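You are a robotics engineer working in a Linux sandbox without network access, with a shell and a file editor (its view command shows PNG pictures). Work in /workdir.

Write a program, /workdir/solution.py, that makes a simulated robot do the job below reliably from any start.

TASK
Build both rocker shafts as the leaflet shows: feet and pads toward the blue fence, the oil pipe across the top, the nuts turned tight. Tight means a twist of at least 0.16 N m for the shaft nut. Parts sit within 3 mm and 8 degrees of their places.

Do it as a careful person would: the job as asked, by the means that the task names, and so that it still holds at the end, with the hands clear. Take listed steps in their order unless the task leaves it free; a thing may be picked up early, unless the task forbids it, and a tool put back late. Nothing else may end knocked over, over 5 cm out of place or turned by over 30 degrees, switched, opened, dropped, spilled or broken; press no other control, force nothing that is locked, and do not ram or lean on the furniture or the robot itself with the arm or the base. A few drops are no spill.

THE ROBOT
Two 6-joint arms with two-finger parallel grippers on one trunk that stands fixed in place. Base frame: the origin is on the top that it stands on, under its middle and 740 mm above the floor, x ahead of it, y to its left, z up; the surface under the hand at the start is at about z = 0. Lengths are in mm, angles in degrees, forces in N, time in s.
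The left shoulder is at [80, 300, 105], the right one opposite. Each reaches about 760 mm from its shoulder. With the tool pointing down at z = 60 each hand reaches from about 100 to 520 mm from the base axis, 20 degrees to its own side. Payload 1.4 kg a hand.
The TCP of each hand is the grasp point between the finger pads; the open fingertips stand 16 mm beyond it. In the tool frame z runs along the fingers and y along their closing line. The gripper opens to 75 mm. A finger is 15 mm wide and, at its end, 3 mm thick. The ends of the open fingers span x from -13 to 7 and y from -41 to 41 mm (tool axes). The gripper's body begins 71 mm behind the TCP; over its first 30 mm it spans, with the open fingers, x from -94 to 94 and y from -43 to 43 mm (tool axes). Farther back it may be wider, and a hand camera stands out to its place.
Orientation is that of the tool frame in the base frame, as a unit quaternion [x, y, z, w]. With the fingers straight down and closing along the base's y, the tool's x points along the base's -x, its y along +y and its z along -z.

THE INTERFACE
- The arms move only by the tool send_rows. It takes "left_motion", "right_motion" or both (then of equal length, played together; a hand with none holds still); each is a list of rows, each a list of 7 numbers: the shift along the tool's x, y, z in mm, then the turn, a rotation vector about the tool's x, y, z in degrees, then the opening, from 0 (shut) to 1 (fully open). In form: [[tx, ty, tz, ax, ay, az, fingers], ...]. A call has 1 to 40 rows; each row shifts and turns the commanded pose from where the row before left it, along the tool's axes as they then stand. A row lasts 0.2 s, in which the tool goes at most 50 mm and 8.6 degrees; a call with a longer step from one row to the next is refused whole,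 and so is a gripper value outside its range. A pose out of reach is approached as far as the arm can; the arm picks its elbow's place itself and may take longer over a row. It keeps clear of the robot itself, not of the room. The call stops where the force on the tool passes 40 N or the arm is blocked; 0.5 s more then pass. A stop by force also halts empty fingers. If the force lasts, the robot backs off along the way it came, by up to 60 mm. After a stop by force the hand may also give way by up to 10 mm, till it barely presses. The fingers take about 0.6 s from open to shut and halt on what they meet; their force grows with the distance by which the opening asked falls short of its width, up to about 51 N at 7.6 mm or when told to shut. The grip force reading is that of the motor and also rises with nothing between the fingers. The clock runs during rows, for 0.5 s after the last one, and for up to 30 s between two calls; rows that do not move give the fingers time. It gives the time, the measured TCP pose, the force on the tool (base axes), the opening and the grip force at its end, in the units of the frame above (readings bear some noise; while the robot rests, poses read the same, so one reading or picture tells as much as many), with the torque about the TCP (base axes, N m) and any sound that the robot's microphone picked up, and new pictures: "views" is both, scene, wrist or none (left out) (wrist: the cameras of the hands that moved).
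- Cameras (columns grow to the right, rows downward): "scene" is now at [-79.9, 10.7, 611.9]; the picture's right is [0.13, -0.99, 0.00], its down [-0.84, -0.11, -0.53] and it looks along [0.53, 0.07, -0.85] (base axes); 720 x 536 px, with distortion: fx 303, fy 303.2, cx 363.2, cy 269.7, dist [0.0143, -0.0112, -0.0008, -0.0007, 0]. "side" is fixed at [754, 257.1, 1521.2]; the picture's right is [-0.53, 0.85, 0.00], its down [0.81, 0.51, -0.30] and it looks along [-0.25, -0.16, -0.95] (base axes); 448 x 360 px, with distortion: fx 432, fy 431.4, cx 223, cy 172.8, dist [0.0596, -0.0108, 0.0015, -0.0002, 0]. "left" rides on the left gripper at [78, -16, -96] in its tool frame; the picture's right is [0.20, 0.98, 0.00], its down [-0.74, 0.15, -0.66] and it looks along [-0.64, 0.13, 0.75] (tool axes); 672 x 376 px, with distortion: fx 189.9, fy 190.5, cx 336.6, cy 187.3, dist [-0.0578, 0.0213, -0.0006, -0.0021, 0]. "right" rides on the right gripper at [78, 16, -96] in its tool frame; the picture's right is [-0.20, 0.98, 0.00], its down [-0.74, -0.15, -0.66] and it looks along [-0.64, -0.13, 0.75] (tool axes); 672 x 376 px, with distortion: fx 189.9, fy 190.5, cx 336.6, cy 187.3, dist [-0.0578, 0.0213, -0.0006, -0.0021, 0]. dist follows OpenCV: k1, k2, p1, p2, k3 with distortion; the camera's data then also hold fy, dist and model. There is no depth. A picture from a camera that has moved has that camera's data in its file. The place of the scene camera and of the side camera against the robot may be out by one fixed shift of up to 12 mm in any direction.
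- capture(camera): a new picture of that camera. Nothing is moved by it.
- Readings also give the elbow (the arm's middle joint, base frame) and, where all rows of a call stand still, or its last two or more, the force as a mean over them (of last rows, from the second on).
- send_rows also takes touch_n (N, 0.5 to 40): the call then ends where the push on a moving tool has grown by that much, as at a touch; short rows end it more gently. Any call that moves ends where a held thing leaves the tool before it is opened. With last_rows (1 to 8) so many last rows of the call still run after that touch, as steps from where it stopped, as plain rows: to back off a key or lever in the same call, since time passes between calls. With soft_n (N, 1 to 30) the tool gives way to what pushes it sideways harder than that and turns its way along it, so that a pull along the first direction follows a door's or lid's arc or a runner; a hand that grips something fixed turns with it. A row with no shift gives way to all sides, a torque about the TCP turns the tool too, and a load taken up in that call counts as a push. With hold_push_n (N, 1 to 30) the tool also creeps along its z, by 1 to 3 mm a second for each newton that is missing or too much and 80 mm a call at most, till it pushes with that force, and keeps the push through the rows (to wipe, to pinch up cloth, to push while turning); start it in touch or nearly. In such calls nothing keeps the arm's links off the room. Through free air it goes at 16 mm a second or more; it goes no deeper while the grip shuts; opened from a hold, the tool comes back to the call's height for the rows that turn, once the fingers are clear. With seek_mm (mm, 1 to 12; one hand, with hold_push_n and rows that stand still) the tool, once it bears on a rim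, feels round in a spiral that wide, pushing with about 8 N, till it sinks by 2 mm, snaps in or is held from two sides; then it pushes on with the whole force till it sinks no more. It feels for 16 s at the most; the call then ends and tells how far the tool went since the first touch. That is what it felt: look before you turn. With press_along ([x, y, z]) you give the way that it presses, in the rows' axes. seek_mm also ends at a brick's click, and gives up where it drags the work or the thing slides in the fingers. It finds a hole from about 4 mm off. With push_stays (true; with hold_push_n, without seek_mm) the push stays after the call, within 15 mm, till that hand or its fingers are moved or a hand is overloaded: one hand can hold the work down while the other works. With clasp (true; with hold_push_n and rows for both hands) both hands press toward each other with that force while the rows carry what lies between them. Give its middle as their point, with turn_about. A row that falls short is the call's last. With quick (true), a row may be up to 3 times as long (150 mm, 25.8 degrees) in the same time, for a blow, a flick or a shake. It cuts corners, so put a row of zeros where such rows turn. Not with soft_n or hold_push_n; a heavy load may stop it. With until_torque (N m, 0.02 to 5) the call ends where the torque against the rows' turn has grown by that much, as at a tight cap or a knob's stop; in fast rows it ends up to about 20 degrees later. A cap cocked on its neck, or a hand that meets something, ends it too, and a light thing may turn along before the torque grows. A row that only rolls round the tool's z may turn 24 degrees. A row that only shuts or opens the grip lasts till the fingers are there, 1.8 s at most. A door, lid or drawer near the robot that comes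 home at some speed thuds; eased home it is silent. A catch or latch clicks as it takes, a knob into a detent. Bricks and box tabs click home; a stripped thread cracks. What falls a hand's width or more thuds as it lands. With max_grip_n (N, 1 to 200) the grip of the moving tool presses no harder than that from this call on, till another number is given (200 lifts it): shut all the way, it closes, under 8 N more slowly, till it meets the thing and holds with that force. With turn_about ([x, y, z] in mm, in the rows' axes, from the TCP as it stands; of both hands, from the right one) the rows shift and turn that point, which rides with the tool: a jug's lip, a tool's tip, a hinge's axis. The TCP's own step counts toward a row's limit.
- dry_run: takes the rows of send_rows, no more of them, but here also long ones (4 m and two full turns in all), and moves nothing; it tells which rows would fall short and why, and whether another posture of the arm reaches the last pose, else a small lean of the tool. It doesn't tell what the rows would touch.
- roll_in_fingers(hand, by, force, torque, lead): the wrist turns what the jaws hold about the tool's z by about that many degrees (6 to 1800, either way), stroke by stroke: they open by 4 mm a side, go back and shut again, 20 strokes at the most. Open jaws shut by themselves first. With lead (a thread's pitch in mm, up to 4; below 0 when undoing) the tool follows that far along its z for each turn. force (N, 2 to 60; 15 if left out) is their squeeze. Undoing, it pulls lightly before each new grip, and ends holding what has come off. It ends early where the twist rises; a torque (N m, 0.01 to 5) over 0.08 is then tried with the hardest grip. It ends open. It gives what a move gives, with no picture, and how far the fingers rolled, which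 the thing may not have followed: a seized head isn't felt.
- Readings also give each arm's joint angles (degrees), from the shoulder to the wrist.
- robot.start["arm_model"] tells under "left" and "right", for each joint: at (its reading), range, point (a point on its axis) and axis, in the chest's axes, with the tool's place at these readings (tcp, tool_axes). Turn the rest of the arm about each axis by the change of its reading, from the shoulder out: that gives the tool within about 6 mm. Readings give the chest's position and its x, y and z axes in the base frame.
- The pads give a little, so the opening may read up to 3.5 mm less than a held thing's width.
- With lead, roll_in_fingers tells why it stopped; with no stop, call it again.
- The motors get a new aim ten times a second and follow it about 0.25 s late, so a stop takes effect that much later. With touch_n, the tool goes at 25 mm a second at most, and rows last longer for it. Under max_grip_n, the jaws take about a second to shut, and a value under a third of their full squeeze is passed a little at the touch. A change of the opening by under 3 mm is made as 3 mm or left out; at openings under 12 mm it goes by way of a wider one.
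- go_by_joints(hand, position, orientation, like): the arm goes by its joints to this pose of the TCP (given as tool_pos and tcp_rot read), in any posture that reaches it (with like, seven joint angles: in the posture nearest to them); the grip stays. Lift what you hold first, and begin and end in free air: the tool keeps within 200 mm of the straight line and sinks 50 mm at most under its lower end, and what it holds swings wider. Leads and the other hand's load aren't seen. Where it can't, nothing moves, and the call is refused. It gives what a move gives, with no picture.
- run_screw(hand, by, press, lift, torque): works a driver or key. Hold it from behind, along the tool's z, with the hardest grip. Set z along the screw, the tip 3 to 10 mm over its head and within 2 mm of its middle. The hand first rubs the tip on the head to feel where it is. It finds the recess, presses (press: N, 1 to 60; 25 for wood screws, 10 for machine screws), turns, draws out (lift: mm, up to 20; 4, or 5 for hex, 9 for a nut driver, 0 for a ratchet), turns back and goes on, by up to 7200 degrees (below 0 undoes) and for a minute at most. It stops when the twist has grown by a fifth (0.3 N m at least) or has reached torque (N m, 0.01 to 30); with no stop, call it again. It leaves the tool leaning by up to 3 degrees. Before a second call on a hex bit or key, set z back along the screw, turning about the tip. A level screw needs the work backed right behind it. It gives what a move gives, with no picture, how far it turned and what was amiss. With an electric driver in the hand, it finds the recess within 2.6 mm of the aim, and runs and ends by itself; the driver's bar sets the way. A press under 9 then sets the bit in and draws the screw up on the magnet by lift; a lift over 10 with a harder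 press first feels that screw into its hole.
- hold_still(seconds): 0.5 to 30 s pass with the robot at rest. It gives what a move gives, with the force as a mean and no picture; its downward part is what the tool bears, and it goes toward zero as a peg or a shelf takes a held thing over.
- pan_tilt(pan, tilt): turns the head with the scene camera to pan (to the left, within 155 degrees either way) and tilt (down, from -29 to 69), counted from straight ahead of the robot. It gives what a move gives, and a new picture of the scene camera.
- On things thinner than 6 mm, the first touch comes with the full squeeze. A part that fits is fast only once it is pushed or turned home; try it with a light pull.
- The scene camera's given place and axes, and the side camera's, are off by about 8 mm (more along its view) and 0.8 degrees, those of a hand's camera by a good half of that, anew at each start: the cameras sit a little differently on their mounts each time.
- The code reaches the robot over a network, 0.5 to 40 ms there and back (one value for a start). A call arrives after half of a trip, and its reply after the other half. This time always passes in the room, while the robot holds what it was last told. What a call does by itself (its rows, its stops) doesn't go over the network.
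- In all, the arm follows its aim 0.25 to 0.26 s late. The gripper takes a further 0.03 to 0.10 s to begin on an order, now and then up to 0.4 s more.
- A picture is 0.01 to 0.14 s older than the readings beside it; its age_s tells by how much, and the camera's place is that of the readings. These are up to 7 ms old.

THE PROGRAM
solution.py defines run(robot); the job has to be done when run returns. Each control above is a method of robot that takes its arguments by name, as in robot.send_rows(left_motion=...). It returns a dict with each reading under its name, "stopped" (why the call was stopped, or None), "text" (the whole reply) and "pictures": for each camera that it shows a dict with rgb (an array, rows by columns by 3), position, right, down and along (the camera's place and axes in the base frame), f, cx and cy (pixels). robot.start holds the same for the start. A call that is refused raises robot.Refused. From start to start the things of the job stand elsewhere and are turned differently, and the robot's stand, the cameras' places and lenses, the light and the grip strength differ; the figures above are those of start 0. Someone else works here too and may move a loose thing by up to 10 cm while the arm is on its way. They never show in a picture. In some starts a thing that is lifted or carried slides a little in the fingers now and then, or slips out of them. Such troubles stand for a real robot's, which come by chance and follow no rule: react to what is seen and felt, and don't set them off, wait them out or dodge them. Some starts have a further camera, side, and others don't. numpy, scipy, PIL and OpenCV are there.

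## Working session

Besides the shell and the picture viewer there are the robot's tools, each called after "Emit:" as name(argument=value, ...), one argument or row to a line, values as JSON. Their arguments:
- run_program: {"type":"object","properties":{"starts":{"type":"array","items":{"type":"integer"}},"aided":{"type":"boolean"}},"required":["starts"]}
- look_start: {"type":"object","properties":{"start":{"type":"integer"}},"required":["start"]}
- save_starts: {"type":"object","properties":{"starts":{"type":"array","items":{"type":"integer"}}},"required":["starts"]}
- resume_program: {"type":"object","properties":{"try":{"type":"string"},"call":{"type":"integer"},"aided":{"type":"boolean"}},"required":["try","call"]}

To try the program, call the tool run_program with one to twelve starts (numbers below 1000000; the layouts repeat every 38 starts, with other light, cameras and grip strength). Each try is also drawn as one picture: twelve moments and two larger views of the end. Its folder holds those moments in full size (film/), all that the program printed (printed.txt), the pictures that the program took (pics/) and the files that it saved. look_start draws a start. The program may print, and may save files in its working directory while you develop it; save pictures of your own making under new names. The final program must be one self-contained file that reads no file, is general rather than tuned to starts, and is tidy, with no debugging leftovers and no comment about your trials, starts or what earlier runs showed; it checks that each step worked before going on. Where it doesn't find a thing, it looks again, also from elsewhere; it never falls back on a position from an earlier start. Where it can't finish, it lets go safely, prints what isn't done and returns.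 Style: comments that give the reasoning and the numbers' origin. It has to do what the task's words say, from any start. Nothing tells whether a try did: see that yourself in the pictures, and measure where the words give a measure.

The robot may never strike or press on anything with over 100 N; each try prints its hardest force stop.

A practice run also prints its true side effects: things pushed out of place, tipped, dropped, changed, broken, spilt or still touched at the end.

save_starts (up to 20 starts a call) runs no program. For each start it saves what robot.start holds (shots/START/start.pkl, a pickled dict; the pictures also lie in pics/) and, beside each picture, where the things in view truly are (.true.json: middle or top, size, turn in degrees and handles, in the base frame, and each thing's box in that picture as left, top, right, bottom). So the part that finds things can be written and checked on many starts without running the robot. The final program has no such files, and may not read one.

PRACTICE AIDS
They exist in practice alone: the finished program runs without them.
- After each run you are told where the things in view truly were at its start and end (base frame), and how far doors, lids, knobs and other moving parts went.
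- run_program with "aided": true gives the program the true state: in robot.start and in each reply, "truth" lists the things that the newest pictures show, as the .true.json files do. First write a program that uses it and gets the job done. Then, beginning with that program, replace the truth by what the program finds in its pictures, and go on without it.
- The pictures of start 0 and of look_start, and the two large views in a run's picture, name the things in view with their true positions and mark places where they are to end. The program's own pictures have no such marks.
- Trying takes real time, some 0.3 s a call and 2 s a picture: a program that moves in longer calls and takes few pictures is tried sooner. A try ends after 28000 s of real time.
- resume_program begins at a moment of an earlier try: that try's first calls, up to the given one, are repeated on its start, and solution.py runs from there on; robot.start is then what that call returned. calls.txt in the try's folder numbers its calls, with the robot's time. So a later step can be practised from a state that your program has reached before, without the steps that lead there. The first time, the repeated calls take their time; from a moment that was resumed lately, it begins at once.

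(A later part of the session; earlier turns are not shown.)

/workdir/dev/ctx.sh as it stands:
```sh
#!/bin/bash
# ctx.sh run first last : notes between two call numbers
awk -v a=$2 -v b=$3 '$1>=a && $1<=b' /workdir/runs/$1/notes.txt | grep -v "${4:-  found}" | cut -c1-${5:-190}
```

```bash
cd /workdir; cat src/j_job.py; cat dev/h.py dev/e15.py
```

```text
# ----------------------------------------------------------------------------
# The job.
# ----------------------------------------------------------------------------
# The leaflet's steps, each for the IN and the EX shaft.
LAYERS = [(PEDESTAL, PEDESTAL), (WASHER, WASHER), (INLET, EXHAUST), (SLEEVE, SLEEVE),
          (INLET, EXHAUST), (WASHER, WASHER), (PEDESTAL, PEDESTAL), (PIPE,), (NUT, NUT)]
STEPS = [(kind, shaft) for layer in LAYERS for shaft, kind in enumerate(layer)]
ROCKERS = (INLET, EXHAUST)
ASKEW = 4.0         # a rocker that is turned by more is set true; 8 degrees are allowed
GOOD = 13.0         # a mark from which a part is taken straight to its shaft; the best is 25
SHIFT_COST = 12.0   # what shifting it first takes off the mark
POOR = 4.0          # a mark under which it is rather dragged
TRIES = 10
first = itemgetter(0)


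class Work:
    """The fixture, and the parts that are on it so far."""

    def __init__(self, fixture):
        self.fixture, self.fitted, self.tops = fixture, [], [SEAT_Z, SEAT_Z]

    def seat(self, kind, shaft):
        return self.fixture @ flat(0 if kind is PIPE else SHAFT_X[shaft], 0, self.tops[shaft])

    def needs(self, kind):
        return sum(k is kind for k, _ in STEPS[len(self.fitted):])

    def add(self, part, shaft):
        self.fitted.append(part)
        for k in (0, 1) if part.kind is PIPE else (shaft,):
            self.tops[k] += part.kind.height

    def blocks(self):
        return (fixture_blocks(self.fixture) + [b for x in SHAFT_X for b in shaft_blocks(self.fixture, x)]
                + [b for part in self.fitted for b in part.kind.blocks(part.frame)])

    def blockers(self, frame=np.eye(4), without=None):
        """The fitted parts and, last, the fixture, with their poses in this frame."""
        return [(shape, inv(frame) @ at) for shape, at in
                [(part.kind.shape, part.frame) for part in self.fitted if part is not without]
                + [(fixture_shape(), self.fixture)]]

    def sight(self, arm, view, search=((2, 800, 1.0),)):
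        """Correct the arm by the fixture's edges in a picture of its camera; tells whether it could."""
        blockers = self.blockers(self.fixture)[:-1]
        if arm.kind is not None:
            blockers.append((arm.kind.shape, inv(self.fixture) @ arm.part))
        fit = arm.sight(view, fixture_shape(self.tops), self.fixture, blockers=blockers, search=search)
        note("  fixture", fit.x[:6], fit.support, fit.count, fit=fit)
        good = fit.support > FOUND + 0.05 and fit.count > 40
        if good:
            arm.learn(fit)
        return good

    def measure(self, arm, part, spread=1.0, least=FOUND):
        """How far a part is off its seat (x, y, z, yaw), or None if a picture doesn't show it there."""
        view, kind = arm.look(), part.kind
        self.sight(arm, view)
        camera, blockers = inv(view.frame) @ part.frame, self.blockers(part.frame, part)
        fit = Fit(view, kind.shape, lambda x: camera @ flat(*np.moveaxis(x, -1, 0)),
                  [0.6, 0.6, spread, 25 if kind is NUT else 9 if kind in ROCKERS else 1], blockers)
        fit.search(((1.5, 3000, 1.0),)).refine(CLOSE_WIDTHS)
        # The edges of a thin washer are much like those of the part under it; its brass isn't.
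        doubt = colour_doubt(Part(kind, part.frame @ flat(*fit.x)), view, against_bench(view),
                             in_sight(inv(camera)[:3, 3], kind.face, blockers))
        note("  seated", kind.name, part.frame[2, 3], fit.x, fit.support, fit.count, "colour", doubt, fit=fit)
        return fit.x if fit.support > least and (kind is not WASHER or doubt < 0.2) else None


class Job:
    def __init__(self, robot):
        self.robot = robot
        self.arms = {hand: Hand(robot, hand) for hand in SIDE}
        self.work, self.bench, self.busy, self.head_error = None, None, None, np.eye(4)
        self.setbacks = []
        self.lost_at = {}       # for each kind that has given trouble: where the part was last known
        self.last_place = None  # the same for the part in work

    def room(self, without=None):
        """What is there to keep clear of."""
        return Room(self.work.blocks() + [b for part in self.bench.parts if part is not without
                                          for b in part.kind.blocks(part.frame)], self.bench.big, self.setbacks)

    def airspace(self):
        """The room for travelling: loose parts may have been moved, so all the bench is kept clear of."""
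        return Room(self.work.blocks() + [post(0, 0, 2000, 28)], self.bench.big)

    def use(self, arm):
        """One arm works at a time, and the other is parked."""
        if self.busy not in (None, arm):
            self.busy.travel(PARKING[self.busy.hand], self.airspace(), self.busy.load_balls())
        if arm not in (None, self.busy):
            arm.command = None      # a stop of the other arm may have reset it
        self.busy = arm
        return arm

    # Looking round.
    def head_view(self, pan, tilt):
        return self.without_arms(View(self.robot.pan_tilt(pan=pan, tilt=tilt)["pictures"]["scene"]))

    def without_arms(self, view, own=None):
        """The view with the robot masked; own is the arm that carries the camera."""
        view.cover_blocks(TRUNK[1:])
        for arm in self.arms.values():
            if arm is own:
                view.cover_balls(arm.balls()[len(body_balls(arm.hand)):])
            else:
                view.cover_balls(arm.balls() + (0, 0, 0, 8))
                view.cover(place(inv(view.frame) @ arm.tool, finger_balls(arm.gap + 20)[:, :3]))
        return view

    def head_views(self):
        """The whole bench: its sides with the arms raised ahead, its middle with the arms parked."""
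        self.use(None)
        for arm in self.arms.values():
            arm.command = None
            arm.go_through([np.r_[arm.q[0], RAISED[1:]], RAISED])
        sides = [self.head_view(pan, 55) for pan in (60, -60)]
        for arm in self.arms.values():
            arm.command = None
            arm.go_through([np.r_[PARKING[arm.hand][0], RAISED[1:]], PARKING[arm.hand]])
        return [self.head_view(pan, tilt) for pan, tilt in ((0, 55), (30, 50), (-30, 50))] + sides

    def overlook(self, views):
        self.bench.unseen[:] = 1
        for view in views:
            view.frame = view.frame @ self.head_error
            view.cover_blocks(self.work.blocks())
            self.bench.map_things(view)
        for view in views:
            self.bench.take_in(view, 4.0)

    def take_in(self, arm, view):
        view.cover_blocks(self.work.blocks())
        self.bench.take_in(self.without_arms(view, arm), 2.8)

    def prepare(self):
        """Find the fixture, learn where the arms truly are, and find the parts."""
        support = 0.0
        # As they stand at first, the upper arms hide other parts of the bench than later.
        sides = [self.head_view(pan, 55) for pan in (60, -60)]
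        for _ in range(2):
            views = self.head_views() + sides
            for view in views:
                if support < 0.6:
                    found = find_fixture(view)
                    note("find", found[0], found[1][:2, 3] if found[0] else "")
                    if found[0] > support:
                        support, fixture, self.head_error = found
            if support > 0.4:
                break
        else:
            raise Trouble("the fixture isn't in sight")
        self.work, self.bench = Work(fixture), Bench(fixture)
        self.overlook(views)
        for arm in self.arms.values():
            self.persist(self.calibrate, arm)
        self.persist(self.survey)

    def persist(self, task, *arguments):
        """Looking round does no harm, so after any trouble it is simply begun again."""
        for _ in range(3):
            try:
                return task(*arguments)
            except Trouble as trouble:
                print("Trying again, as %s." % trouble)
                note("TROUBLE", trouble)
                self.recover()
        task(*arguments)

    def calibrate(self, arm):
        """Look at the fixture from five postures, each time that in which the arm is least sure."""
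        points = place(self.work.fixture, np.array([(x, y, z) for x in (-110, 0, 100)
                                                    for y, z in ((-40, 17), (27, 145), (27, 17), (-12, 90))], float))
        postures, quality = lookouts(arm, self.airspace(), points, 5, np.ones(12), self.work.blockers(), 45)
        shown = (quality > 0).sum(1)
        postures, good = list(postures[shown >= min(8, np.sort(shown)[-10:].min())]), 0
        note("calibrate", arm.hand, len(postures))
        for _ in range(min(9, len(postures))):
            marks = ([np.trace(arm.chain.doubt(q)[:3, :3]) for q in postures] if good else
                     -norm((postures - np.median(postures, 0)) * JOINT_TRAVEL, axis=1))
            self.use(arm).travel(postures.pop(np.argmax(marks)), self.airspace())
            view = arm.look()
            good += self.work.sight(arm, view, ((3, 1000, 1.2), (1.5, 600, 0.4)) if good else (
                (6, 4000, 1.2), (4, 2000, 0.5), (2.5, 1500, 0.25), (1.5, 1000, 0.1)))
            if good > 2:
                self.take_in(arm, view)
            if good == 5:
                return
        if not good:
            raise Trouble("the %s hand's camera doesn't find the fixture" % arm.hand)

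    def turn_camera_on(self, points, sizes, weights, blockers, move=False):
        """Bring a hand camera to where it shows most of these balls, with move to a new point of
        view; gives that arm."""
        best = (-1.0, None, None)
        for arm in sorted(self.arms.values(), key=lambda arm: arm is not self.busy):
            postures, quality = lookouts(arm, self.airspace(), points, sizes, weights, blockers)
            # Short ways are preferred, and so is the arm that is out already.
            ways = norm((postures - arm.q) * JOINT_TRAVEL, axis=1)
            marks = quality @ weights * (1 if arm is self.busy else 0.7) / (1 + ways / 3000 + 0.15 * (ways > 0))
            eyes = (arm.chain.tool(postures) @ arm.mount)[:, :3, 3]
            marks[norm(eyes - eyes[0], axis=1) < 90] *= not move
            if marks.max() > best[0]:
                best = (marks.max(), arm, postures[marks.argmax()])
            if best[0] > 0.75 * weights.sum():
                break
        _, arm, posture = best
        note("lookout", arm.hand, best[0] / weights.sum(), norm((posture - arm.q) * JOINT_TRAVEL))
        if (posture != arm.q).any():
            self.use(arm).travel(posture, self.airspace())
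        if arm.opening < FULL_GAP:
            self.use(arm).grip(FULL_GAP)
        return arm

    def survey(self, kind=None):
        """Look round with the hands till the parts that are still needed, or those of one kind, are
        known for sure."""
        bench = self.bench
        needed = {k: self.work.needs(k) for k in KINDS}
        cells = BENCH[::4, ::4].reshape(-1, 3) + (0, 0, 10)
        cells = cells[(block_gaps(self.work.blocks() + TRUNK, np.c_[cells, 0 * cells[:, 0]]) > 5)
                      & bench.has_room(cells) & (cells[:, 0] > 20)
                      & (np.min([norm(cells - b, axis=1) for b in BASE.values()], 0) < 800)]
        for _ in range(14):
            seen = Counter(part.kind for part in bench.parts)
            sure = Counter(part.kind for part in bench.parts if part.trust >= 1)
            open_kinds = [k for k in ([kind] if kind else KINDS) if sure[k] != needed[k]]
            doubtful = [part for part in bench.parts if part.trust < 1 or sure[part.kind] > needed[part.kind]]
            note("survey", [(k.name[:3], seen[k], sure[k], needed[k]) for k in open_kinds])
            if not open_kinds:
                break
            discs = np.vstack([np.zeros((0, 3))] + [part.outline() for part in doubtful])
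            points = np.vstack([cells, np.c_[discs[:, :2], np.full(len(discs), 15)]])
            # Missing parts are sought near the work first; a doubtful part counts like 60 such cells.
            near = 1 / (1 + (norm(cells - self.work.fixture[:3, 3], axis=1) / 480) ** 6)
            weights = np.r_[near * (1.5 if any(seen[k] < needed[k] for k in open_kinds) else 0.05),
                            [(60 if part.kind in open_kinds else 10) * min(part.trust, 1) ** 3 / len(part.kind.discs)
                             for part in doubtful for _ in part.kind.discs]]
            weights = weights * bench.look_up(bench.unseen, points)
            arm = self.turn_camera_on(points, np.r_[np.full(len(cells), 20), discs[:, 2] + 10], weights,
                                      self.work.blockers(), True)
            view = arm.look()
            self.work.sight(arm, view)
            self.take_in(arm, view)

    def examine(self, kind, spots):
        """Look closely from two sides for a part that lies in any way at one of these spots."""
        points = np.vstack([np.c_[circle(x, y, 0.7 * kind.radius, 6), np.full(6, z + 12)] for x, y, z in spots])
        views = []
        for move in (False, True):
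            arm = self.turn_camera_on(points, 18, np.ones(len(points)), self.work.blockers(), move)
            views.append(self.without_arms(arm.look(), arm))
            self.work.sight(arm, views[-1])
        # Known parts are masked; but where a kind is one too many, that may be the fallen part.
        known = [part for part in self.bench.parts if part.trust >= LIKELY]
        known = [b for part in known if self.bench.count(part.kind) <= self.work.needs(part.kind)
                 for b in part.kind.blocks(part.frame)]
        evidence, part = find_fallen([view.without(known) for view in views], kind, spots, self.work)
        note("examine", kind.name, spots[0], evidence, *([] if part is None else ["at", part.frame[:3, 3], "lean", lean_of(part.frame), "yaw", yaw_of(part.frame), np.array(part.features) * 10]), parts=(views[1], [] if part is None else [part]))
        for view in views:
            self.bench.take_in(view.without(self.work.blocks()), 2.8)
        # A piece of another part may look like it, but then that one explains more.
        if part is not None and all(fit_twice(views, other.kind, other.frame, ())[0] < evidence + 2
                                    for other in self.bench.parts if other.kind is not kind and other.overlaps(part)):
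            self.bench.parts = without_doubles([part] + self.bench.parts)

    def hiding_places(self, kind):
        """Where a fallen part may be: near where it was lost, on the fixture's plate, anywhere."""
        known = self.work.blocks() + TRUNK + [block(pose(at=base), -45, 45, -110, 110, 9) for base in BASE.values()]
        for reach in (250, 2000):
            for _ in range(5):
                spot = self.bench.stray(known, self.lost_at[kind], reach, kind.radius)
                if spot is not None:
                    known.append(post(*spot[:2], 15 + kind.radius / 2, 9))
< truncated lines 279-342 >
... mark, the arm, the tool's pose on the part, and the way."""
        mark, tool, way, arm = max([(*best_drag(arm.chain, self.room(part), part), arm)
                                    for arm in self.arms.values()], key=first)
        # It doesn't right a part that has tipped over, so for that it is the last resort.
        return min(mark / 4, POOR) - lean_of(part.frame), arm, tool, way

    # Doing.
    def candidates(self, kind):
        """The parts of this kind that can be trusted most."""
        if not 0 < self.bench.count(kind, 1) <= self.work.needs(kind):
            self.survey(kind)
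        parts = [part for part in self.bench.parts if part.kind is kind]
        if not parts:
            raise Trouble("no %s is in sight" % kind.name)
        # One that has tipped over may be in the way, so it comes first.
        return ([part for part in parts if lean_of(part.frame) >= 1]
                or [part for part in parts if part.trust >= min(1, max(other.trust for other in parts))])

    def put_on(self, kind, seat):
        """Bring a part to its shaft, by way of a better place on the bench where that is needed."""
        for _ in range(8):
            parts = self.candidates(kind)
            shaft = {arm: shaft_marks(arm.chain, self.room(), kind, seat) for arm in self.arms.values()}
            ideal = max(fits.max() for fits, _ in shaft.values())
            if not np.isfinite(ideal):
                raise Trouble("the seat of the %s can't be reached" % kind.name)
            shaft = {arm: (fits - ideal, drops) for arm, (fits, drops) in shaft.items()}
            ways = [(*self.plan_fit(part, seat, shaft), part, None) for part in parts]
            note("plan", kind.name, [round(w[0]) if np.isfinite(w[0]) else None for w in ways])
            if max(ways, key=first)[0] < GOOD:
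                ways += [(*self.plan_shift(part, shaft), part, Hand.shift) for part in parts]
            if max(ways, key=first)[0] < POOR:
                ways += [(*self.plan_drag(part), part, Hand.drag) for part in parts]
            mark, *way, part, move = max(ways, key=first)
            self.bench.parts.remove(part)
            self.last_place = part.frame[:3, 3]
            if not np.isfinite(mark):
                raise Trouble("no %s can be reached" % kind.name)
            if kind in self.lost_at and part.trust < EXAMINED:
                # It may be one that has fallen, and look upright though it lies on its back.
                self.examine(kind, [self.last_place])
                for other in self.bench.parts:
                    if other.kind is kind and other.overlaps(part):
                        other.trust = EXAMINED
                continue
            if move is None:
                arm, turn_by, hold, goal, drop = way
                note("  chosen", mark, arm.hand, part.frame[:2, 3], "pitch", hold.pitch, "heading", heading_of(hold.tool), "to", goal[:2, 3], yaw_of(goal), "drop", drop)
                self.use(arm).take(part, turn_by, hold, self.airspace())
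                self.last_place = seat[:3, 3]
                return arm.thread(self.work, goal, drop, self.airspace())
            arm, *way = way
            note("  shift", mark, arm.hand, part.frame[:2, 3], "lean", lean_of(part.frame), *(["tool", (part.frame @ way[0].tools[way[1]])[2, :3].round(2), "at", way[0].tools[way[1]][:3, 3], "skew", six(way[0].tools[way[1]] @ inv(way[0].held[way[1]]))[3:], "gap", way[0].gaps[way[1]], "to", way[2][:3, 3], "lean", lean_of(way[2])] if move is Hand.shift else ["DRAG", (part.frame @ way[0])[2, :3].round(2), way[0][:3, 3], way[1]]))
            self.last_place = place(move(self.use(arm), part, *way, self.airspace()), kind.centre[None])[0] * (1, 1, 0)
            self.examine(kind, [self.last_place])
        raise Trouble("the %s can't be got into a good grip" % kind.name)

    def inspect(self, part):
        """How far a part is off its seat, or None if it isn't there from two points of view."""
        kind = part.kind
        if kind is NUT:     # it may be anywhere on its thread
            part = Part(NUT, shifted(part.frame, (0, 0, 8)))
        rims = kind.shape.points[(kind.shape.radii == 0) & (kind.shape.points[:, 2] > kind.height / 2)]
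        # A rocker's turn shows in its ends.
        weights = 1 + (kind in ROCKERS) * np.abs(rims[:, 0]) / 10
        for move in (False, True):
            arm = self.turn_camera_on(place(part.frame, rims), 4, weights, self.work.blockers(without=part), move)
            off = self.work.measure(arm, part, 5 if kind is NUT else 1)
            if off is not None and (kind is NUT or abs(off[2]) < 2.5):
                return off
        return None

    def push(self, tools, starts, gap):
        """Push a part on its shaft, in the best of these ways."""
        def marks(arm):
            poses = (starts, stand_off(starts)) + (tools,) * (gap < PASSING_GAP)
            return np.min([comfort(arm.chain, self.room(), at, max(gap, 30)) for at in poses], 0)

        mark, k, arm = max(((*best_of(marks(arm) + 3 * (arm is self.busy)), arm) for arm in self.arms.values()),
                           key=first)
        if not np.isfinite(mark):
            raise Trouble("the fingers can't get at the shaft")
        self.use(arm).push(self.work, tools[k], starts[k], gap, self.airspace())

    def bring_home(self, part):
        """A part that slides down its shaft may cock and hang there. Gives how far off its seat it ends."""
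        off = self.inspect(part)
        for along in (0, -6, 6) if part.kind not in (PIPE, NUT) else ():
            if off is None:
                self.push(*pressing(part.frame, part.kind, along))
                off = self.inspect(part)
        if off is None:
            raise Trouble("the %s isn't on its seat" % part.kind.name)
        return off

    def set_true(self, part, off):
        """A rocker is free on its shaft and may turn as it slides down. Tells whether it ends true."""
        for _ in range(4):
            try:
                off = self.inspect(part) if off is None else off
                if off is None or abs(off[3]) <= ASKEW:
                    break
                self.push(*squaring(part.frame))
                off = self.inspect(part)
            except Trouble as trouble:
                note("TROUBLE", trouble)
                self.recover()
        return off is not None and abs(off[3]) < 7

    def tighten(self, seat):
        ways = {arm: widest_swing(arm.chain, self.room(), seat) for arm in self.arms.values()}
        arm = max(ways, key=lambda arm: ways[arm][0])
        note("  swing", arm.hand, ways[arm][0], ways[arm][1].pitch, ways[arm][2])
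        twist = self.use(arm).tighten(self.work, seat, *ways[arm][1:], self.airspace())
        print("A nut is tight, at %.2f N m." % twist)

    def recover(self):
        """Get the hand clear and empty; what it still holds goes back to where it lay."""
        arm = self.busy
        if arm is None:
            return
        if arm.bound_for is not None:
            self.setbacks.append((arm.hand, arm.chain.tool(arm.bound_for)))
        if arm.kind is not None:
            self.last_place = (arm.source if arm.grips() else arm.part)[:3, 3]
        if arm.kind is None or not arm.grips():
            arm.let_go(max(LET_GO, arm.opening - arm.width))
        arm.back_out()
        if arm.kind is not None:
            arm.set_down(arm.source, self.airspace())

    def step(self, kind, shaft):
        """One step of the leaflet. After any trouble the bench is looked at anew."""
        part, on = Part(kind, self.work.seat(kind, shaft)), False
        self.last_place = part.frame[:3, 3] + (100, 0, 0)
        for tries in range(TRIES):
            try:
                if tries:
                    self.recover()
                    self.lost_at[kind] = self.last_place * (1, 1, 0)
                    self.overlook(self.head_views())
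                    # What was let go at the shaft and lies nowhere else, hangs on it.
                    on = norm((self.last_place - part.frame[:3, 3])[:2]) < 20
                    if not on or self.inspect(part) is None:
                        on &= not self.seek(kind)
                if not on:
                    self.put_on(kind, part.frame)
                off = self.bring_home(part)
                if kind is NUT:
                    self.tighten(part.frame)
                break
            except Trouble as trouble:
                print("Trying again, as %s." % trouble)
                note("TROUBLE", trouble)
        else:
            raise Trouble("the %s couldn't be fitted" % kind.name)
        self.work.add(part, shaft)
        if kind in ROCKERS:     # now, as the parts over it will be in the way
            self.set_true(part, off)

    def check_rockers(self):
        """Set all the rockers true; gives those that aren't."""
        return [part for part in self.work.fitted if part.kind in ROCKERS and not self.set_true(part, None)]


def run(robot):
    job = Job(robot)
    try:
        job.prepare()
        for kind, shaft in STEPS:
            if (kind, shaft) == (NUT, 0):
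                job.check_rockers()     # while nothing clamps them
            job.step(kind, shaft)
        for part in job.check_rockers():
            print("Not done: an %s couldn't be set true." % part.kind.name)
    except Trouble as trouble:
        left = STEPS[len(job.work.fitted) if job.work else 0:]
        print("Stopped, as %s. Not fitted: %s." % (trouble, ", ".join(kind.name for kind, _ in left)))
    try:
        job.recover()
        job.use(None)
    except Trouble as trouble:
        print("The arm isn't parked, as %s." % trouble)

# ---- dev harness
import pickle,time,io,zlib,traceback
np.set_printoptions(suppress=True,linewidth=200,precision=1)
LOG=[]; CALLS=[]; NOTES=[]; SNAP={}
def note(*a,fit=None,parts=None):
    if parts is not None and hasattr(parts[0],'log'):
        l=parts[0].log; l['mask']=np.packbits(parts[0].mask); l['frame']=parts[0].frame.copy(); l['tag']+=' find'
        l['px']=np.vstack([np.zeros((0,2))]+[parts[0].project(place(p.frame,p.kind.shape.points[::2])) for p in parts[1]]); l['found']=[(p.kind.name,p.frame,p.trust,p.features) for p in parts[1]]
    s=' '.join('%.2f'%x if isinstance(x,(float,np.floating)) else str(x) for x in a)
    NOTES.append('%4d p%-3d %s'%(CALLS[-1]['n'] if CALLS else 0,len(LOG)-1,s))
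    if fit is not None and hasattr(fit.view,'log'):
        l=fit.view.log; l['px']=np.vstack([l.get('px',np.zeros((0,2))),fit.visible(fit.x)[1]]); l['tag']=(l['tag']+' '+str(a[0]).strip())[:28]
def look(self):
    p=self.robot.capture(camera=self.hand)['pictures'][self.hand]
    v=View(p); v.cover_gripper(self.mount,self.gap); v.frame=self.tool@self.mount
    p=dict(p); p['jpg']=cv2.imencode('.webp',p.pop('rgb'),[cv2.IMWRITE_WEBP_QUALITY,101])[1]
    LOG.append(dict(cam=self.hand,h=self.hand,tag='',pic=p,frame=v.frame.copy(),mount=self.mount,gap=self.gap,q=self.q.copy(),n=CALLS[-1]['n'],
       chain=dict(vars(self.chain)),kind=self.kind and self.kind.name,hold=self.hold)); v.log=LOG[-1]
    return v
Arm.look=look
class Spy:
    def __init__(s,robot,n=0): s.r=robot; s.start=robot.start; s.Refused=robot.Refused; s.n=n
    def __getattr__(s,name):
        def call(**k):
            out=getattr(s.r,name)(**k); s.n+=name!='dry_run'
            CALLS.append(dict(n=s.n,name=name,args=k,out={a:b for a,b in out.items() if a!='pictures'}))
            if out.get('stopped'): note('STOP',out['stopped'])
            if 'scene' in out.get('pictures',{}):
                p=dict(out['pictures']['scene']); p['jpg']=cv2.imencode('.webp',p.pop('rgb'),[cv2.IMWRITE_WEBP_QUALITY,101])[1]; LOG.append(dict(cam='scene',tag='scene',pic=p,n=s.n))
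            return out
        return call
_send=Arm.send
def send(self,commands,**o):
    try: return _send(self,commands,**o)
    finally: CALLS[-1].update(h=self.hand,cmds=np.array(commands),motors=self.motors.copy(),tool=self.tool)
Arm.send=send
CLS=lambda:{k:v for k,v in globals().items() if isinstance(v,type) and v.__module__==Arm.__module__}
def freeze(o):
    if isinstance(o,Kind): return ('@kind',o.name)
    if isinstance(o,Spy): return ('@robot',)
    if type(o).__name__ in CLS(): return ('@obj',type(o).__name__,id(o),{k:freeze(v) for k,v in vars(o).items() if k not in ('tones','slants','rgb','log')})
    if isinstance(o,list): return [freeze(x) for x in o]
    if isinstance(o,dict): return {freeze(k):freeze(v) for k,v in o.items()}
    return o.copy() if isinstance(o,np.ndarray) else o
def thaw(o,robot,seen):
    if isinstance(o,tuple) and o and isinstance(o[0],str) and o[0][:1]=='@':
        if o[0]=='@kind': return [k for k in KINDS if k.name==o[1]][0]
        if o[0]=='@robot': return robot
        if o[2] not in seen: seen[o[2]]=x=object.__new__(CLS()[o[1]]); vars(x).update({k:thaw(v,robot,seen) for k,v in o[3].items()})
        return seen[o[2]]
    if isinstance(o,list): return [thaw(x,robot,seen) for x in o]
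    if isinstance(o,dict): return {thaw(k,robot,seen):thaw(v,robot,seen) for k,v in o.items()}
    return o
def snap(job): SNAP[job.robot.n]=zlib.compress(pickle.dumps(freeze(job)),1); note('SNAP',job.robot.n,len(job.work.fitted),'clock',[c['out']['clock'] for c in CALLS if 'clock' in c['out']][-1:])
def restore(robot,run,n):
    job=thaw(pickle.loads(zlib.decompress(pickle.load(open('/workdir/runs/%s/log.pkl'%run,'rb'))['snap'][n])),robot,{})
    for a in job.arms.values(): a.command=None; a.bound_for=None; a.trail=[]; a.arrival=None
    vars(job).setdefault('setbacks',[]); vars(job).setdefault('lost_at',{}); vars(job).setdefault('last_place',None)
    if job.bench.bare.shape!=BENCH.shape[:2]: old=job.bench; job.bench=Bench(job.work.fixture); job.bench.parts=old.parts; job.stale=True
    vars(job.bench).setdefault('odd',job.bench.bare&False)
    return job
def save(**k):
    pickle.dump(dict(log=LOG,calls=CALLS,snap=SNAP,**k),open('log.pkl','wb')); open('notes.txt','w').write('\n'.join(NOTES)+'\n')
_head=Job.head_view
def head_view(s,*a):
    v=_head(s,*a); v.log=LOG[-1]; return v
Job.head_view=head_view
_step,_run,_check=Job.step,run,Job.check_rockers
UPTO=99; RESUME=None; JOB=[]
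def step(s,kind,shaft):
    JOB[:]=[s]; s.asked=getattr(s,'asked',0)+1
    if s.asked<=len(s.work.fitted): return
    if vars(s).pop('stale',0): s.overlook(s.head_views())
    snap(s)
    if len(s.work.fitted)>=UPTO: raise Trouble('enough')
    _step(s,kind,shaft)
def check(s):
    if s.asked<len(s.work.fitted): return []
    snap(s); return _check(s)
Job.step,Job.check_rockers=step,check
def run(robot):
    spy=Spy(robot,RESUME[1] if RESUME else 0)
    if RESUME:
        Job.__init__=lambda s,r:vars(s).update(vars(restore(r,*RESUME)),asked=0); Job.prepare=lambda s:None
    try: _run(spy)
    except Exception: note('CRASH',traceback.format_exc()); raise
    finally: save(fixture=JOB and JOB[0].work.fixture,parts=JOB and [(p.kind.name,p.frame,p.trust) for p in JOB[0].bench.parts])
```

```bash
cd /workdir; sed -n 275,345p src/j_job.py; cd dev; ./ctx.sh 033_start163 355 2000 "fixture" 220 | head -70
```

```text
            for _ in range(5):
                spot = self.bench.stray(known, self.lost_at[kind], reach, kind.radius)
                if spot is not None:
                    known.append(post(*spot[:2], 15 + kind.radius / 2, 9))
                    yield [spot]
            if reach < 2000:
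                for side in (-1, 1):
                    yield place(self.work.fixture, np.array([(side * x, -10, PLATE[5]) for x in (20, 65, 110)]))
                self.survey(kind)

    def seek(self, kind):
        """Look for a part that is lacking; tells whether all of its kind are there then."""
        def complete():
            return self.bench.count(kind) >= self.work.needs(kind)

        for spots in () if complete() else self.hiding_places(kind):
            if not complete():
                self.examine(kind, spots)
            if complete():
                break
        return complete()

    # Planning.
    def free_spots(self, kind, without, count):
        """Poses on the bench with room all round for a part of this kind."""
        draw = np.random.default_rng(len(self.work.fitted))
        spots = np.c_[draw.uniform(120, 520, 2000), draw.uniform(-450, 450, 2000), np.zeros(2000),
                      np.full(2000, (norm(kind.discs[:, :2], axis=1) + kind.discs[:, 2]).max())]
        gaps = self.room(without).gaps(spots, bench=False)
        spots = spots[(gaps > 22) & self.bench.is_bare(spots)][:count]
        return flat(*spots[:, :3].T, draw.uniform(0, 360, len(spots)))

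    def plan_fit(self, part, seat, shaft):
        """The best way to take a part straight to its seat; shaft holds each arm's shaft_marks.

        Gives a mark, the arm, the turn that it takes the part by, the hold, the pose on the shaft and
        the drop.
        """
        kind, ways = part.kind, [(-np.inf,)]
        for arm, (fits, drops) in shaft.items() if lean_of(part.frame) < 1 else ():
            marks = bench_marks(arm.chain, self.room(part), kind, part.frame[None], fits.max(0))[0]
            if kind is WASHER and part.frame[2, 3] > 0:
                # The rack runs along the fence; closing aslant would pinch it.
                marks[np.abs(wrap(kind.turns + yaw_of(inv(seat) @ part.frame), 90)) > 18] = -np.inf
            mark, k = best_of(marks.max(0) + fits.max(0) + (arm is self.busy))
            i = fits[:, k].argmax()
            ways.append((mark, arm, kind.turns[marks[:, k].argmax()], kind.holds[k],
                         seat @ flat(0, 0, 0, kind.turns[i]), drops[i, k]))
        return max(ways, key=first)

    def plan_shift(self, part, shaft):
        """The best way to move a part to where it can be taken well: a mark, the arm, the pinches,
        the number of the one to use, and the goal."""
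        kind, room, pinches = part.kind, self.room(part), Pinches(part)
        spots = self.free_spots(kind, part, 150 if len(kind.turns) < 3 else 40)
        onward = np.max([(bench_marks(arm.chain, room, kind, spots, fits.max(0)) + fits.max(0)).max((1, 2))
                         for arm, (fits, _) in shaft.items()], 0)
        best = np.argsort(-onward)[:30]
        # Failing those, it goes to a halfway stop.
        for goals in ((spots[best], onward[best]), (spots, ease(room, spots[:, :3, 3]))):
            mark, k, goal, arm = max([(*best_shift(arm.chain, room, part, pinches, *goals), arm) for arm in shaft],
                                     key=first)
            if np.isfinite(mark):
                break
        return mark - SHIFT_COST, arm, pinches, k, goal

    def plan_drag(self, part):
        """The same for dragging it: a mark, the arm, the tool's pose on the part, and the way."""
        mark, tool, way, arm = max([(*best_drag(arm.chain, self.room(part), part), arm)
                                    for arm in self.arms.values()], key=first)
        # It doesn't right a part that has tipped over, so for that it is the last resort.
 355 p91    down 108.22 [  0.8   0.5 108.2   0.1  -0.3   0.1] [4.7 0.2 1.9]
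 356 p91    down 90.10 [ 1.2  0.  91.4  0.  -0.3  0.3] [1.3 0.4 2.4]
 359 p91  lookout left 0.87 174.21
 362 p92    seated sleeve 82.00 [-0.2  0.1 -0.5  0. ] 0.71 28 colour 0.00
 362 p92  SNAP 362 8 clock [750.4]
 362 p92  survey [('inl', 0, 0, 1)]
 362 p92  lookout left 0.07 234.46
 364 p93    found
 364 p93  survey [('inl', 0, 0, 1)]
 364 p93  lookout left 0.08 301.58
 366 p94    found ped(513,218)1.12 was(329,466)0.89 ped(199,451)0.67
 366 p94  survey [('inl', 0, 0, 1)]
 366 p94  lookout left 0.08 345.68
 368 p95    found
 368 p95  survey [('inl', 0, 0, 1)]
 368 p95  lookout left 0.07 267.33
 370 p96    found pip(274,500)1.21 ped(198,452)1.18 ped(513,218)0.85
 370 p96  survey [('inl', 0, 0, 1)]
 370 p96  lookout left 0.08 319.42
 372 p97    found nut(609,480)0.59
 372 p97  survey [('inl', 0, 0, 1)]
 372 p97  lookout left 0.08 294.15
 374 p98    found pip(274,499)1.38
 374 p98  survey [('inl', 0, 0, 1)]
 374 p98  lookout left 0.07 325.44
 376 p99    found was(328,464)0.81 nut(610,479)0.61
 376 p99  survey [('inl', 0, 0, 1)]
 376 p99  lookout left 0.07 388.14
 378 p100   found
 378 p100 survey [('inl', 0, 0, 1)]
 378 p100 lookout left 0.07 160.97
 380 p101   found was(330,468)0.98
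 380 p101 survey [('inl', 0, 0, 1)]
 380 p101 lookout left 0.07 281.49
 382 p102   found
 382 p102 survey [('inl', 0, 0, 1)]
 382 p102 lookout left 0.08 343.81
 384 p103   found pip(273,498)1.41 ped(198,451)1.01
 384 p103 survey [('inl', 0, 0, 1)]
 384 p103 lookout left 0.07 276.38
 386 p104   found ped(198,452)1.06 ped(513,218)0.91 was(330,469)0.88
 386 p104 survey [('inl', 0, 0, 1)]
 386 p104 lookout left 0.08 362.53
 388 p105   found exh(588,517)0.93
 388 p105 survey [('inl', 0, 0, 1)]
 388 p105 lookout left 0.07 289.89
 390 p106   found
 390 p106 TROUBLE no inlet rocker is in sight
 407 p111   found was(246,26)1.11 was(290,70)1.09 was(331,465)0.82 ped(513,219)0.82
 407 p111   found was(244,35)1.13 was(288,78)1.11 ped(511,227)0.79 was(330,475)0.53 nut(648,387)0.42
 407 p111   found was(246,17)1.12 was(290,61)1.11 ped(513,210)0.78
 407 p111   found was(278,83)1.14 was(235,40)1.14 ped(500,231)0.84 ped(189,463)0.70
 407 p111   found was(239,11)1.13 was(282,54)1.13
 407 p111 lookout left 0.52 585.19
 410 p112 lookout left 0.90 292.47
 412 p113 examine inlet rocker [465. 445.   0.] 8.00
 412 p113   found exh(590,513)0.81 was(621,521)0.52
 412 p113   found pip(273,499)1.46 ped(198,452)1.05 exh(588,517)0.98 nut(620,560)0.86
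 412 p113 lookout left 0.88 414.17
 414 p114 lookout left 0.84 427.07
 416 p115 examine inlet rocker [512. 244.   0.] 8.00
 416 p115   found ped(512,217)1.18
 416 p115   found ped(513,217)1.30 nut(648,375)0.88
 416 p115 lookout left 0.69 256.85
 418 p116 lookout left 0.49 255.61
 420 p117 examine inlet rocker [540. 340.   0.] 8.00
 420 p117   found nut(648,376)0.84
 420 p117   found pip(273,498)1.25 nut(650,377)0.94 sle(581,505)0.48
 420 p117 lookout left 0.44 183.82
 422 p118 lookout left 0.25 254.61
```

```bash
cd /workdir; cat src/i_moves.py
```

```text
# ----------------------------------------------------------------------------
# What a hand does with a part.
# ----------------------------------------------------------------------------
TIGHT = 0.16        # N m, as asked; twice that is applied, since the reading is a rough one
THREAD_PITCH = 1.75     # an M12 thread: the nut is 19 mm across its flats
NUT_HOME = 5.0      # a nut that stops higher than this over the pipe is merely stuck

# The bores have only half a millimetre of play, less than the arm can aim. So a part comes down
# tilted and a little off, is swept across till its low rim catches the shaft, which centres it,
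# and is then righted. Columns: height over the shaft's rim, shift toward the hand, tilt (near
# side low), shift to the left, roll (left side low), swing about the shaft.
ROUND_ENTRY = [(3, 2.5, 7, 0, 0, 0), (-5, 2.5, 7, 0, 0, 0), (-7, -4, 7, 0, 0, 0), (-14, -2, 0, 0, 0, 0),
               (-20, 0, 0, 0, 0, 0)]
ENTRIES = {
    # The foot passes the fence by under a millimetre, so this sweep runs along the fence.
    PEDESTAL: [(6, 3, -1, 0, 0, 0), (-4, 3, -1, 0, 0, 0), (-6, 0, -1, 2, 4, 0), (-7, -2, 0, 2, 5, 0),
               (-8, -2, 0, -4, 5, 0), (-14, -1, 0, -2, 0, 0), (-20, 0, 0, 0, 0, 0)],
    # The near eye goes on first, then the far one is swung across its stud.
    PIPE: [(3, 2, 4, 0, 0, 0), (-4, 2, 4, 0, 0, 0), (-5, -3, 4, 0, 0, 0), (-8, -1, 3, 0, 3, 1.2),
           (-11, 0, 0.5, 0, 3, 1.2), (-12, 0, 0, 0, 3, -1.2), (-15, 0, 0, 0, 0, -0.5), (-19, 0, 0, 0, 0, 0)],
    NUT: [(3, 2, 8, 0, 0, 0), (-4, 2, 8, 0, 0, 0), (-5, -3, 8, 0, 0, 0), (-8, -1.5, 0, 0, 0, 0),
          (-10, 0, 0, 0, 0, 0)]}
ROCKING = [(-5, 0), (0, 3), (4, 0), (0, -3), (0, 0)]    # tilt and roll


class Hand(Arm):
    """An arm with its load: kind is the part that it holds, hold the tool's pose in that part's frame."""

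    def __init__(self, robot, hand):
        super().__init__(robot, hand)
        self.kind, self.hold, self.width = None, None, 0.0
        self.source, self.first_hold = None, None       # where the load lay, and how it was taken

    @property
    def part(self):
        return self.tool @ inv(self.hold)

    def load_balls(self):
        return None if self.kind is None else carried(inv(self.hold), self.kind.balls)

    def grips(self):
        """The pads give a little, so the opening reads up to 3.5 mm under the part's width."""
        return self.width - 5 < self.gap < self.width + 3.5

    def see_load(self, view, spread, blockers=()):
        """Correct the hold by a picture. The pads leave the part free along and about the heading's
        level and upright axes only, and a loose fit would lock on the wrong rim; hence the spreads."""
        kind = self.kind
        middle = flat(0, 0, kind.middle, heading_of(self.hold))
        # The top of a short upright tube is seen too flat to tell its tilt; it hangs straight anyway.
        give, tilts = (0.3, (0,)) if kind in (SLEEVE, NUT) else (1.5, (-20, -10, 0, 10, 20))

        def fit_from(sunk, tilt, spread):
            camera = inv(self.hold @ self.mount) @ middle @ nudge((0, 0, -sunk, 0, tilt, 0))
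            return Fit(view, kind.shape, lambda x: camera @ nudge(x) @ inv(middle),
                       np.multiply(spread, [1, 0.3, 1.5, 0.3, give, 2]), blockers)

        fit = fit_from(0, 0, spread).search(((1.5, 1000, 0.8),)).refine(CLOSE_WIDTHS)
        # It may have slid in the fingers; that has to be plain to be believed.
        depth = kind.discs[:, 3].max() - lowest(self.hold, FINGERS)
        loose = max((fit_from(sunk, tilt, 1.5).refine(CLOSE_WIDTHS[:3]) for sunk in np.arange(-2.5, depth + 3, 2.5)
                     for tilt in tilts), key=Fit.evidence).refine(CLOSE_WIDTHS[2:])
        note("  load", fit.x, fit.support, fit.evidence(), "slid", six(inv(fit.frame_of(fit.x) @ middle) @ loose.frame_of(loose.x) @ middle), loose.support, loose.evidence(), fit=fit)
        if loose.evidence() > 1.2 * fit.evidence() + 1.5:
            fit = loose
        if fit.support < 0.45:
            raise Trouble("the %s doesn't sit in the fingers as it should" % kind.name)
        self.hold = inv(self.mount @ fit.frame_of(fit.x))
        # Held by its last few millimetres, or far from the planned lean, it had better be taken anew.
        if (lowest(self.hold, FINGERS) > lowest(self.first_hold, FINGERS) + 7
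                or lean_of(self.hold @ inv(self.first_hold)) > 12):
            raise Trouble("the %s has slid in the fingers" % kind.name)

    def reach_for(self, part, tool_at, gap, room):
        """Bring the open fingers round a loose part, to tool_at(its pose); gives that pose. The part
        is looked at twice on the way, as it may have been moved."""
        kind, frame = part.kind, part.frame
        upright = lean_of(frame) < 1
        self.go_to(hover(tool_at(frame)), room)
        self.grip(gap)
        for near in (False, True):
            view = self.look()
            spread, turned = (1.5, 2) if near else (6, 12 if kind is NUT else 6)
            fit = self.sight(view, kind.shape, frame, (spread, spread, turned if kind.period or not upright else 1e-3),
                             search=CLOSE_SEARCH if near else ((3, 3000, 1.2), (1.5, 1500, 0.4)))
            # From near by, the top is seen too flat to tell its colour.
            doubt = upright and not near and colour_doubt(
                Part(kind, view.frame @ fit.frame_of(fit.x), part.trust), view, against_bench(view))
            note("  see", kind.name, fit.x, fit.support, "colour", doubt, fit=fit)
            if fit.support < (FOUND if upright and not near else 0.4) or doubt > 0.35:
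                raise Trouble("the %s isn't where it was" % kind.name)
            frame = self.learn(fit)
            target = tool_at(frame)
            if not near:
                self.glide(hover(target, 24), hover(target, 2))
            if self.tool[2, 3] > target[2, 3] + (7 if near else 16):
                raise Trouble("the fingers met something beside the %s" % kind.name)
            self.settle(target, 1.5 if self.tool[2, 3] > target[2, 3] - 1 else 1.0)
        note("  grasp off", six(inv(target) @ self.tool))
        return frame

    def pick_up(self, kind, hold, width=None):
        """Shut the fingers and lift; with no width, any that they meet will do."""
        self.grip(0)
        note("  gap", self.gap)
        self.hold, self.width = hold, width or max(self.gap + 1, 8)
        if not self.grips():
            raise Trouble("the fingers missed the %s" % kind.name)
        self.kind, self.source, self.first_hold = kind, self.part, hold
        self.glide(shifted(self.tool, (0, 0, 12)), hover(self.tool), slack=15)

    def take(self, part, turn_by, hold, room):
        frame = self.reach_for(Part(part.kind, part.frame @ flat(0, 0, 0, turn_by), part.trust), hold.at,
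                               min(FULL_GAP, hold.width + SPARE), room)
        # The closing fingers push the part to the middle between them.
        grasp = inv(frame) @ self.tool
        self.pick_up(part.kind, grasp @ pose(at=(0, (inv(grasp) @ hold.middle)[1], 0)), hold.width)
        self.see_load(self.look(), 1.5)

    def shift(self, part, pinches, k, goal, room):
        """Move a part on the bench by a rough hold; gives the pose in which it should lie then."""
        self.reach_for(part, lambda frame: frame @ pinches.tools[k], pinches.gaps[k], room)
        self.pick_up(part.kind, pinches.held[k])
        return self.set_down(goal, room, pinches.gaps[k] - self.width)

    def drag(self, part, tool, way, room):
        """Drag a part over the bench with the shut fingers; gives the pose in which it should lie then."""
        frame = self.reach_for(part, lambda frame: frame @ tool, 0, room)
        # The arm is soft: aiming 20 mm too low makes a push of a few newtons.
        pressed = shifted(self.tool, (0, 0, -20))
        self.glide(pressed, shifted(pressed, way), stride=5)
        note("  dragged", self.tool[:3, 3] - pressed[:3, 3], self.force)
        self.rest_command()
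        self.glide(shifted(self.tool, (0, 0, 15)), hover(self.tool), slack=15)
        return shifted(frame, 0.8 * way)

    def let_go(self, spare):
        """The arm is eased first: opened under load, it would spring on against the work."""
        self.rest_command()
        self.kind = None
        self.grip(min(FULL_GAP, self.width + spare))

    def set_down(self, frame, room, spare=SPARE):
        """Put the load down; gives its pose as it is let go."""
        target = frame @ self.hold
        # Let go leaning by 20 degrees, any part still falls upright.
        self.go_to(hover(target), room, self.load_balls(), 20)
        self.glide(hover(target, 24), shifted(target, (0, 0, 7)), slack=20)
        if frame is self.source:    # that may be on the rack, whose ridges are only 10 mm wide
            self.settle(shifted(target, (0, 0, 5)), 1.0)
        self.glide(shifted(target, (0, 0, -3)), stride=5, slack=20)
        lies = self.part
        note("  set down", six(inv(frame) @ lies))
        if lies[2, 3] > frame[2, 3] + 12 and frame is not self.source:
            raise Trouble("something is in the way on the bench")
        self.let_go(spare)
        self.glide(hover(self.tool), stride=12, slack=30)
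        return lies

    def aim(self, work):
        """One picture gives the load's place in the hand and the hand's place at the fixture."""
        view = self.look()
        self.see_load(view, 1, work.blockers(self.part))
        work.sight(self, view)

    def thread(self, work, seat, drop, room):
        """Put the load on its shaft or stud, lower it to drop over its seat and let it go."""
        kind = self.kind
        on_stud = kind in (PIPE, NUT)
        rim = STUD_TOP if on_stud else SHOULDER_Z
        heading = heading_of(inv(work.fixture) @ seat @ self.hold)
        x = (inv(work.fixture) @ seat)[0, 3]
        if kind is PIPE:
            heading = 180 * round(heading / 180)
            x = SHAFT_X[heading != 0]
        axis = work.fixture @ flat(x, 0, 0, 90 if kind is PEDESTAL else heading)
        level = shifted(seat, (0, 0, -seat[2, 3]))

        def at(z, back=0, tilt=0, side=0, roll=0, swing=0):
            return (axis @ pose(turn(2, swing) @ turn(1, -tilt) @ turn(0, -roll), (-back, side, z))
                    @ inv(axis) @ level @ self.hold)

        def height():
            return self.part[2, 3]

        self.go_to(at(OVER_STUD, 0, 3), room, self.load_balls())
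        self.aim(work)
        self.settle(at(STUD_TOP + 8, 0, 3), 1.5)
        ready = (STUD_TOP + 5, 1.5, 3) if on_stud else (SHOULDER_Z + 12, 1.5, 2)
        if not on_stud:
            self.glide(at(STUD_TOP - 6, 0, 2), at(*ready), stride=6)
            if height() > STUD_TOP - 6:
                raise Trouble("the %s didn't go over the stud" % kind.name)
        entry = np.array(ENTRIES.get(kind, ROUND_ENTRY), float) + (rim, 0, 0, 0, 0, 0)
        # Should it miss, the next tries go a little to either side.
        for back, side in ((0, 0), (0, 0), (0, 1.5), (0, -1.5), (1.5, 0), (-1.5, 0)):
            self.aim(work)
            self.settle(at(*ready, side), 1.0)
            self.glide(*[at(*step) for step in entry + (0, back, 0, side, 0, 0)], stride=4)
            note("  entry", six(inv(level) @ self.part), self.force)
            if not on_stud and rim - 12 < height() < rim - 3:     # it is on, but cocked: rock it free
                self.glide(*[at(rim - 18, 0, tilt, 0, roll) for tilt, roll in ROCKING], stride=8)
                note("  rocked", six(inv(level) @ self.part), self.force)
            if height() < rim - (9 if kind.period in (180, 360) else 3.5):
                break
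            self.glide(at(rim + 4), at(*ready), stride=6)
        else:
            raise Trouble("the %s doesn't go on" % kind.name)
        last = seat[2, 3] + drop
        if kind is not NUT:
            for z in np.linspace(height(), last, int(max(0, height() - last) / 30) + 2)[1:]:
                self.glide(at(z))
                note("  down", z, six(inv(level) @ self.part), self.force)
                if height() > z + 8:
                    break       # the hand holds it against the shaft; let go, it slides freely
        self.let_go(LET_GO)
        self.glide(above(at(last), OVER_STUD - last), stride=14, slack=15)

    def push(self, work, tool, start, gap, airspace):
        """Push a part on its shaft with the fingertips, from the pose start to a little beyond tool."""
        way = tool[:3, 3] - start[:3, 3]
        self.grip(PASSING_GAP)
        self.go_to(stand_off(start), airspace)
        work.sight(self, self.look())
        self.glide(start)
        self.settle(start, 1.2)
        self.grip(gap)
        self.glide(shifted(tool, 4 * way / norm(way)), stride=4)
        note("  push", 180 - lean_of(tool), six(inv(tool) @ self.tool), self.force)
        self.glide(start, stand_off(start))

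    def see_nut(self, work, frame, spread):
        """The pose of a nut on its stud, from about this one; spread is that of its height."""
        off = work.measure(self, Part(NUT, frame), spread, 0.35)    # the fingers hide much of it
        if off is None:
            raise Trouble("the nut isn't on its stud")
        return frame @ flat(0, 0, *off[2:])

    def tighten(self, work, seat, hold, headings, room):
        """Run a nut down in strokes and turn it tight. Gives the twist.

        The wrist can't point straight down at this height, so the whole hand swings round the stud.
        """
        start, end = headings
        self.width, friction = hold.width, 0.15

        def at(z, heading):
            return seat @ flat(0, 0, z - seat[2, 3], heading) @ hold.tool

        def heading():
            return wrap(heading_of(inv(seat) @ self.tool) - 90) + 90

        def swing(z, to, **options):
            return self.glide(*[at(z, h) for h in np.linspace(
                heading(), to, int(abs(to - heading()) / 10) + 2)[1:]], **options)

        def close_on(z, to):
            swing(z, to, stride=45)
            self.settle(at(z, to), 2, 2)
            self.grip(0)
            if not self.grips():
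                raise Trouble("the fingers missed the nut")

        self.grip(hold.width + NUT_SPARE)
        self.go_to(at(OVER_STUD, start), room)
        nut = self.see_nut(work, shifted(seat, (0, 0, 8)), 5)
        self.glide(at(nut[2, 3], start))
        for stroke in range(70):
            # A free nut is turned square by the closing fingers, so any heading will do for it.
            close_on(nut[2, 3], start)
            met = swing(nut[2, 3] - 1.5, end, stride=45, until_torque=0.22)
            note("  stroke", stroke, heading(), self.torque, met, self.gap)
            friction = friction if met else self.torque[2]
            self.let_go(NUT_SPARE)
            nut = shifted(nut, (0, 0, -THREAD_PITCH * (start - heading()) / 360))
            if met or stroke % 4 == 0:
                nut = self.see_nut(work, nut, 2)
            if not met or nut[2, 3] > seat[2, 3] + NUT_HOME:
                continue
            # That stop lets the arm spring back, which may loosen the nut. So the last bit is done
            # slowly, from a fresh grip on the flats, and the arm is only eased after it.
            close_on(nut[2, 3], start + 10 - (start + 10 - yaw_of(inv(seat) @ nut)) % 60)
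            for by in (2, 3.5, 5, 6.5, 8, 10, 12):
                swing(nut[2, 3], max(heading() - by, end - 10), stride=6)
                twist = self.torque[2] - friction
                note("  tight", by, heading(), self.torque, self.gap)
                if twist > 2 * TIGHT:
                    break
            self.let_go(NUT_SPARE)
            if twist > 2 * TIGHT:
                self.glide(at(OVER_STUD, heading()), stride=12)
                return twist
        raise Trouble("the nut doesn't come home")
```

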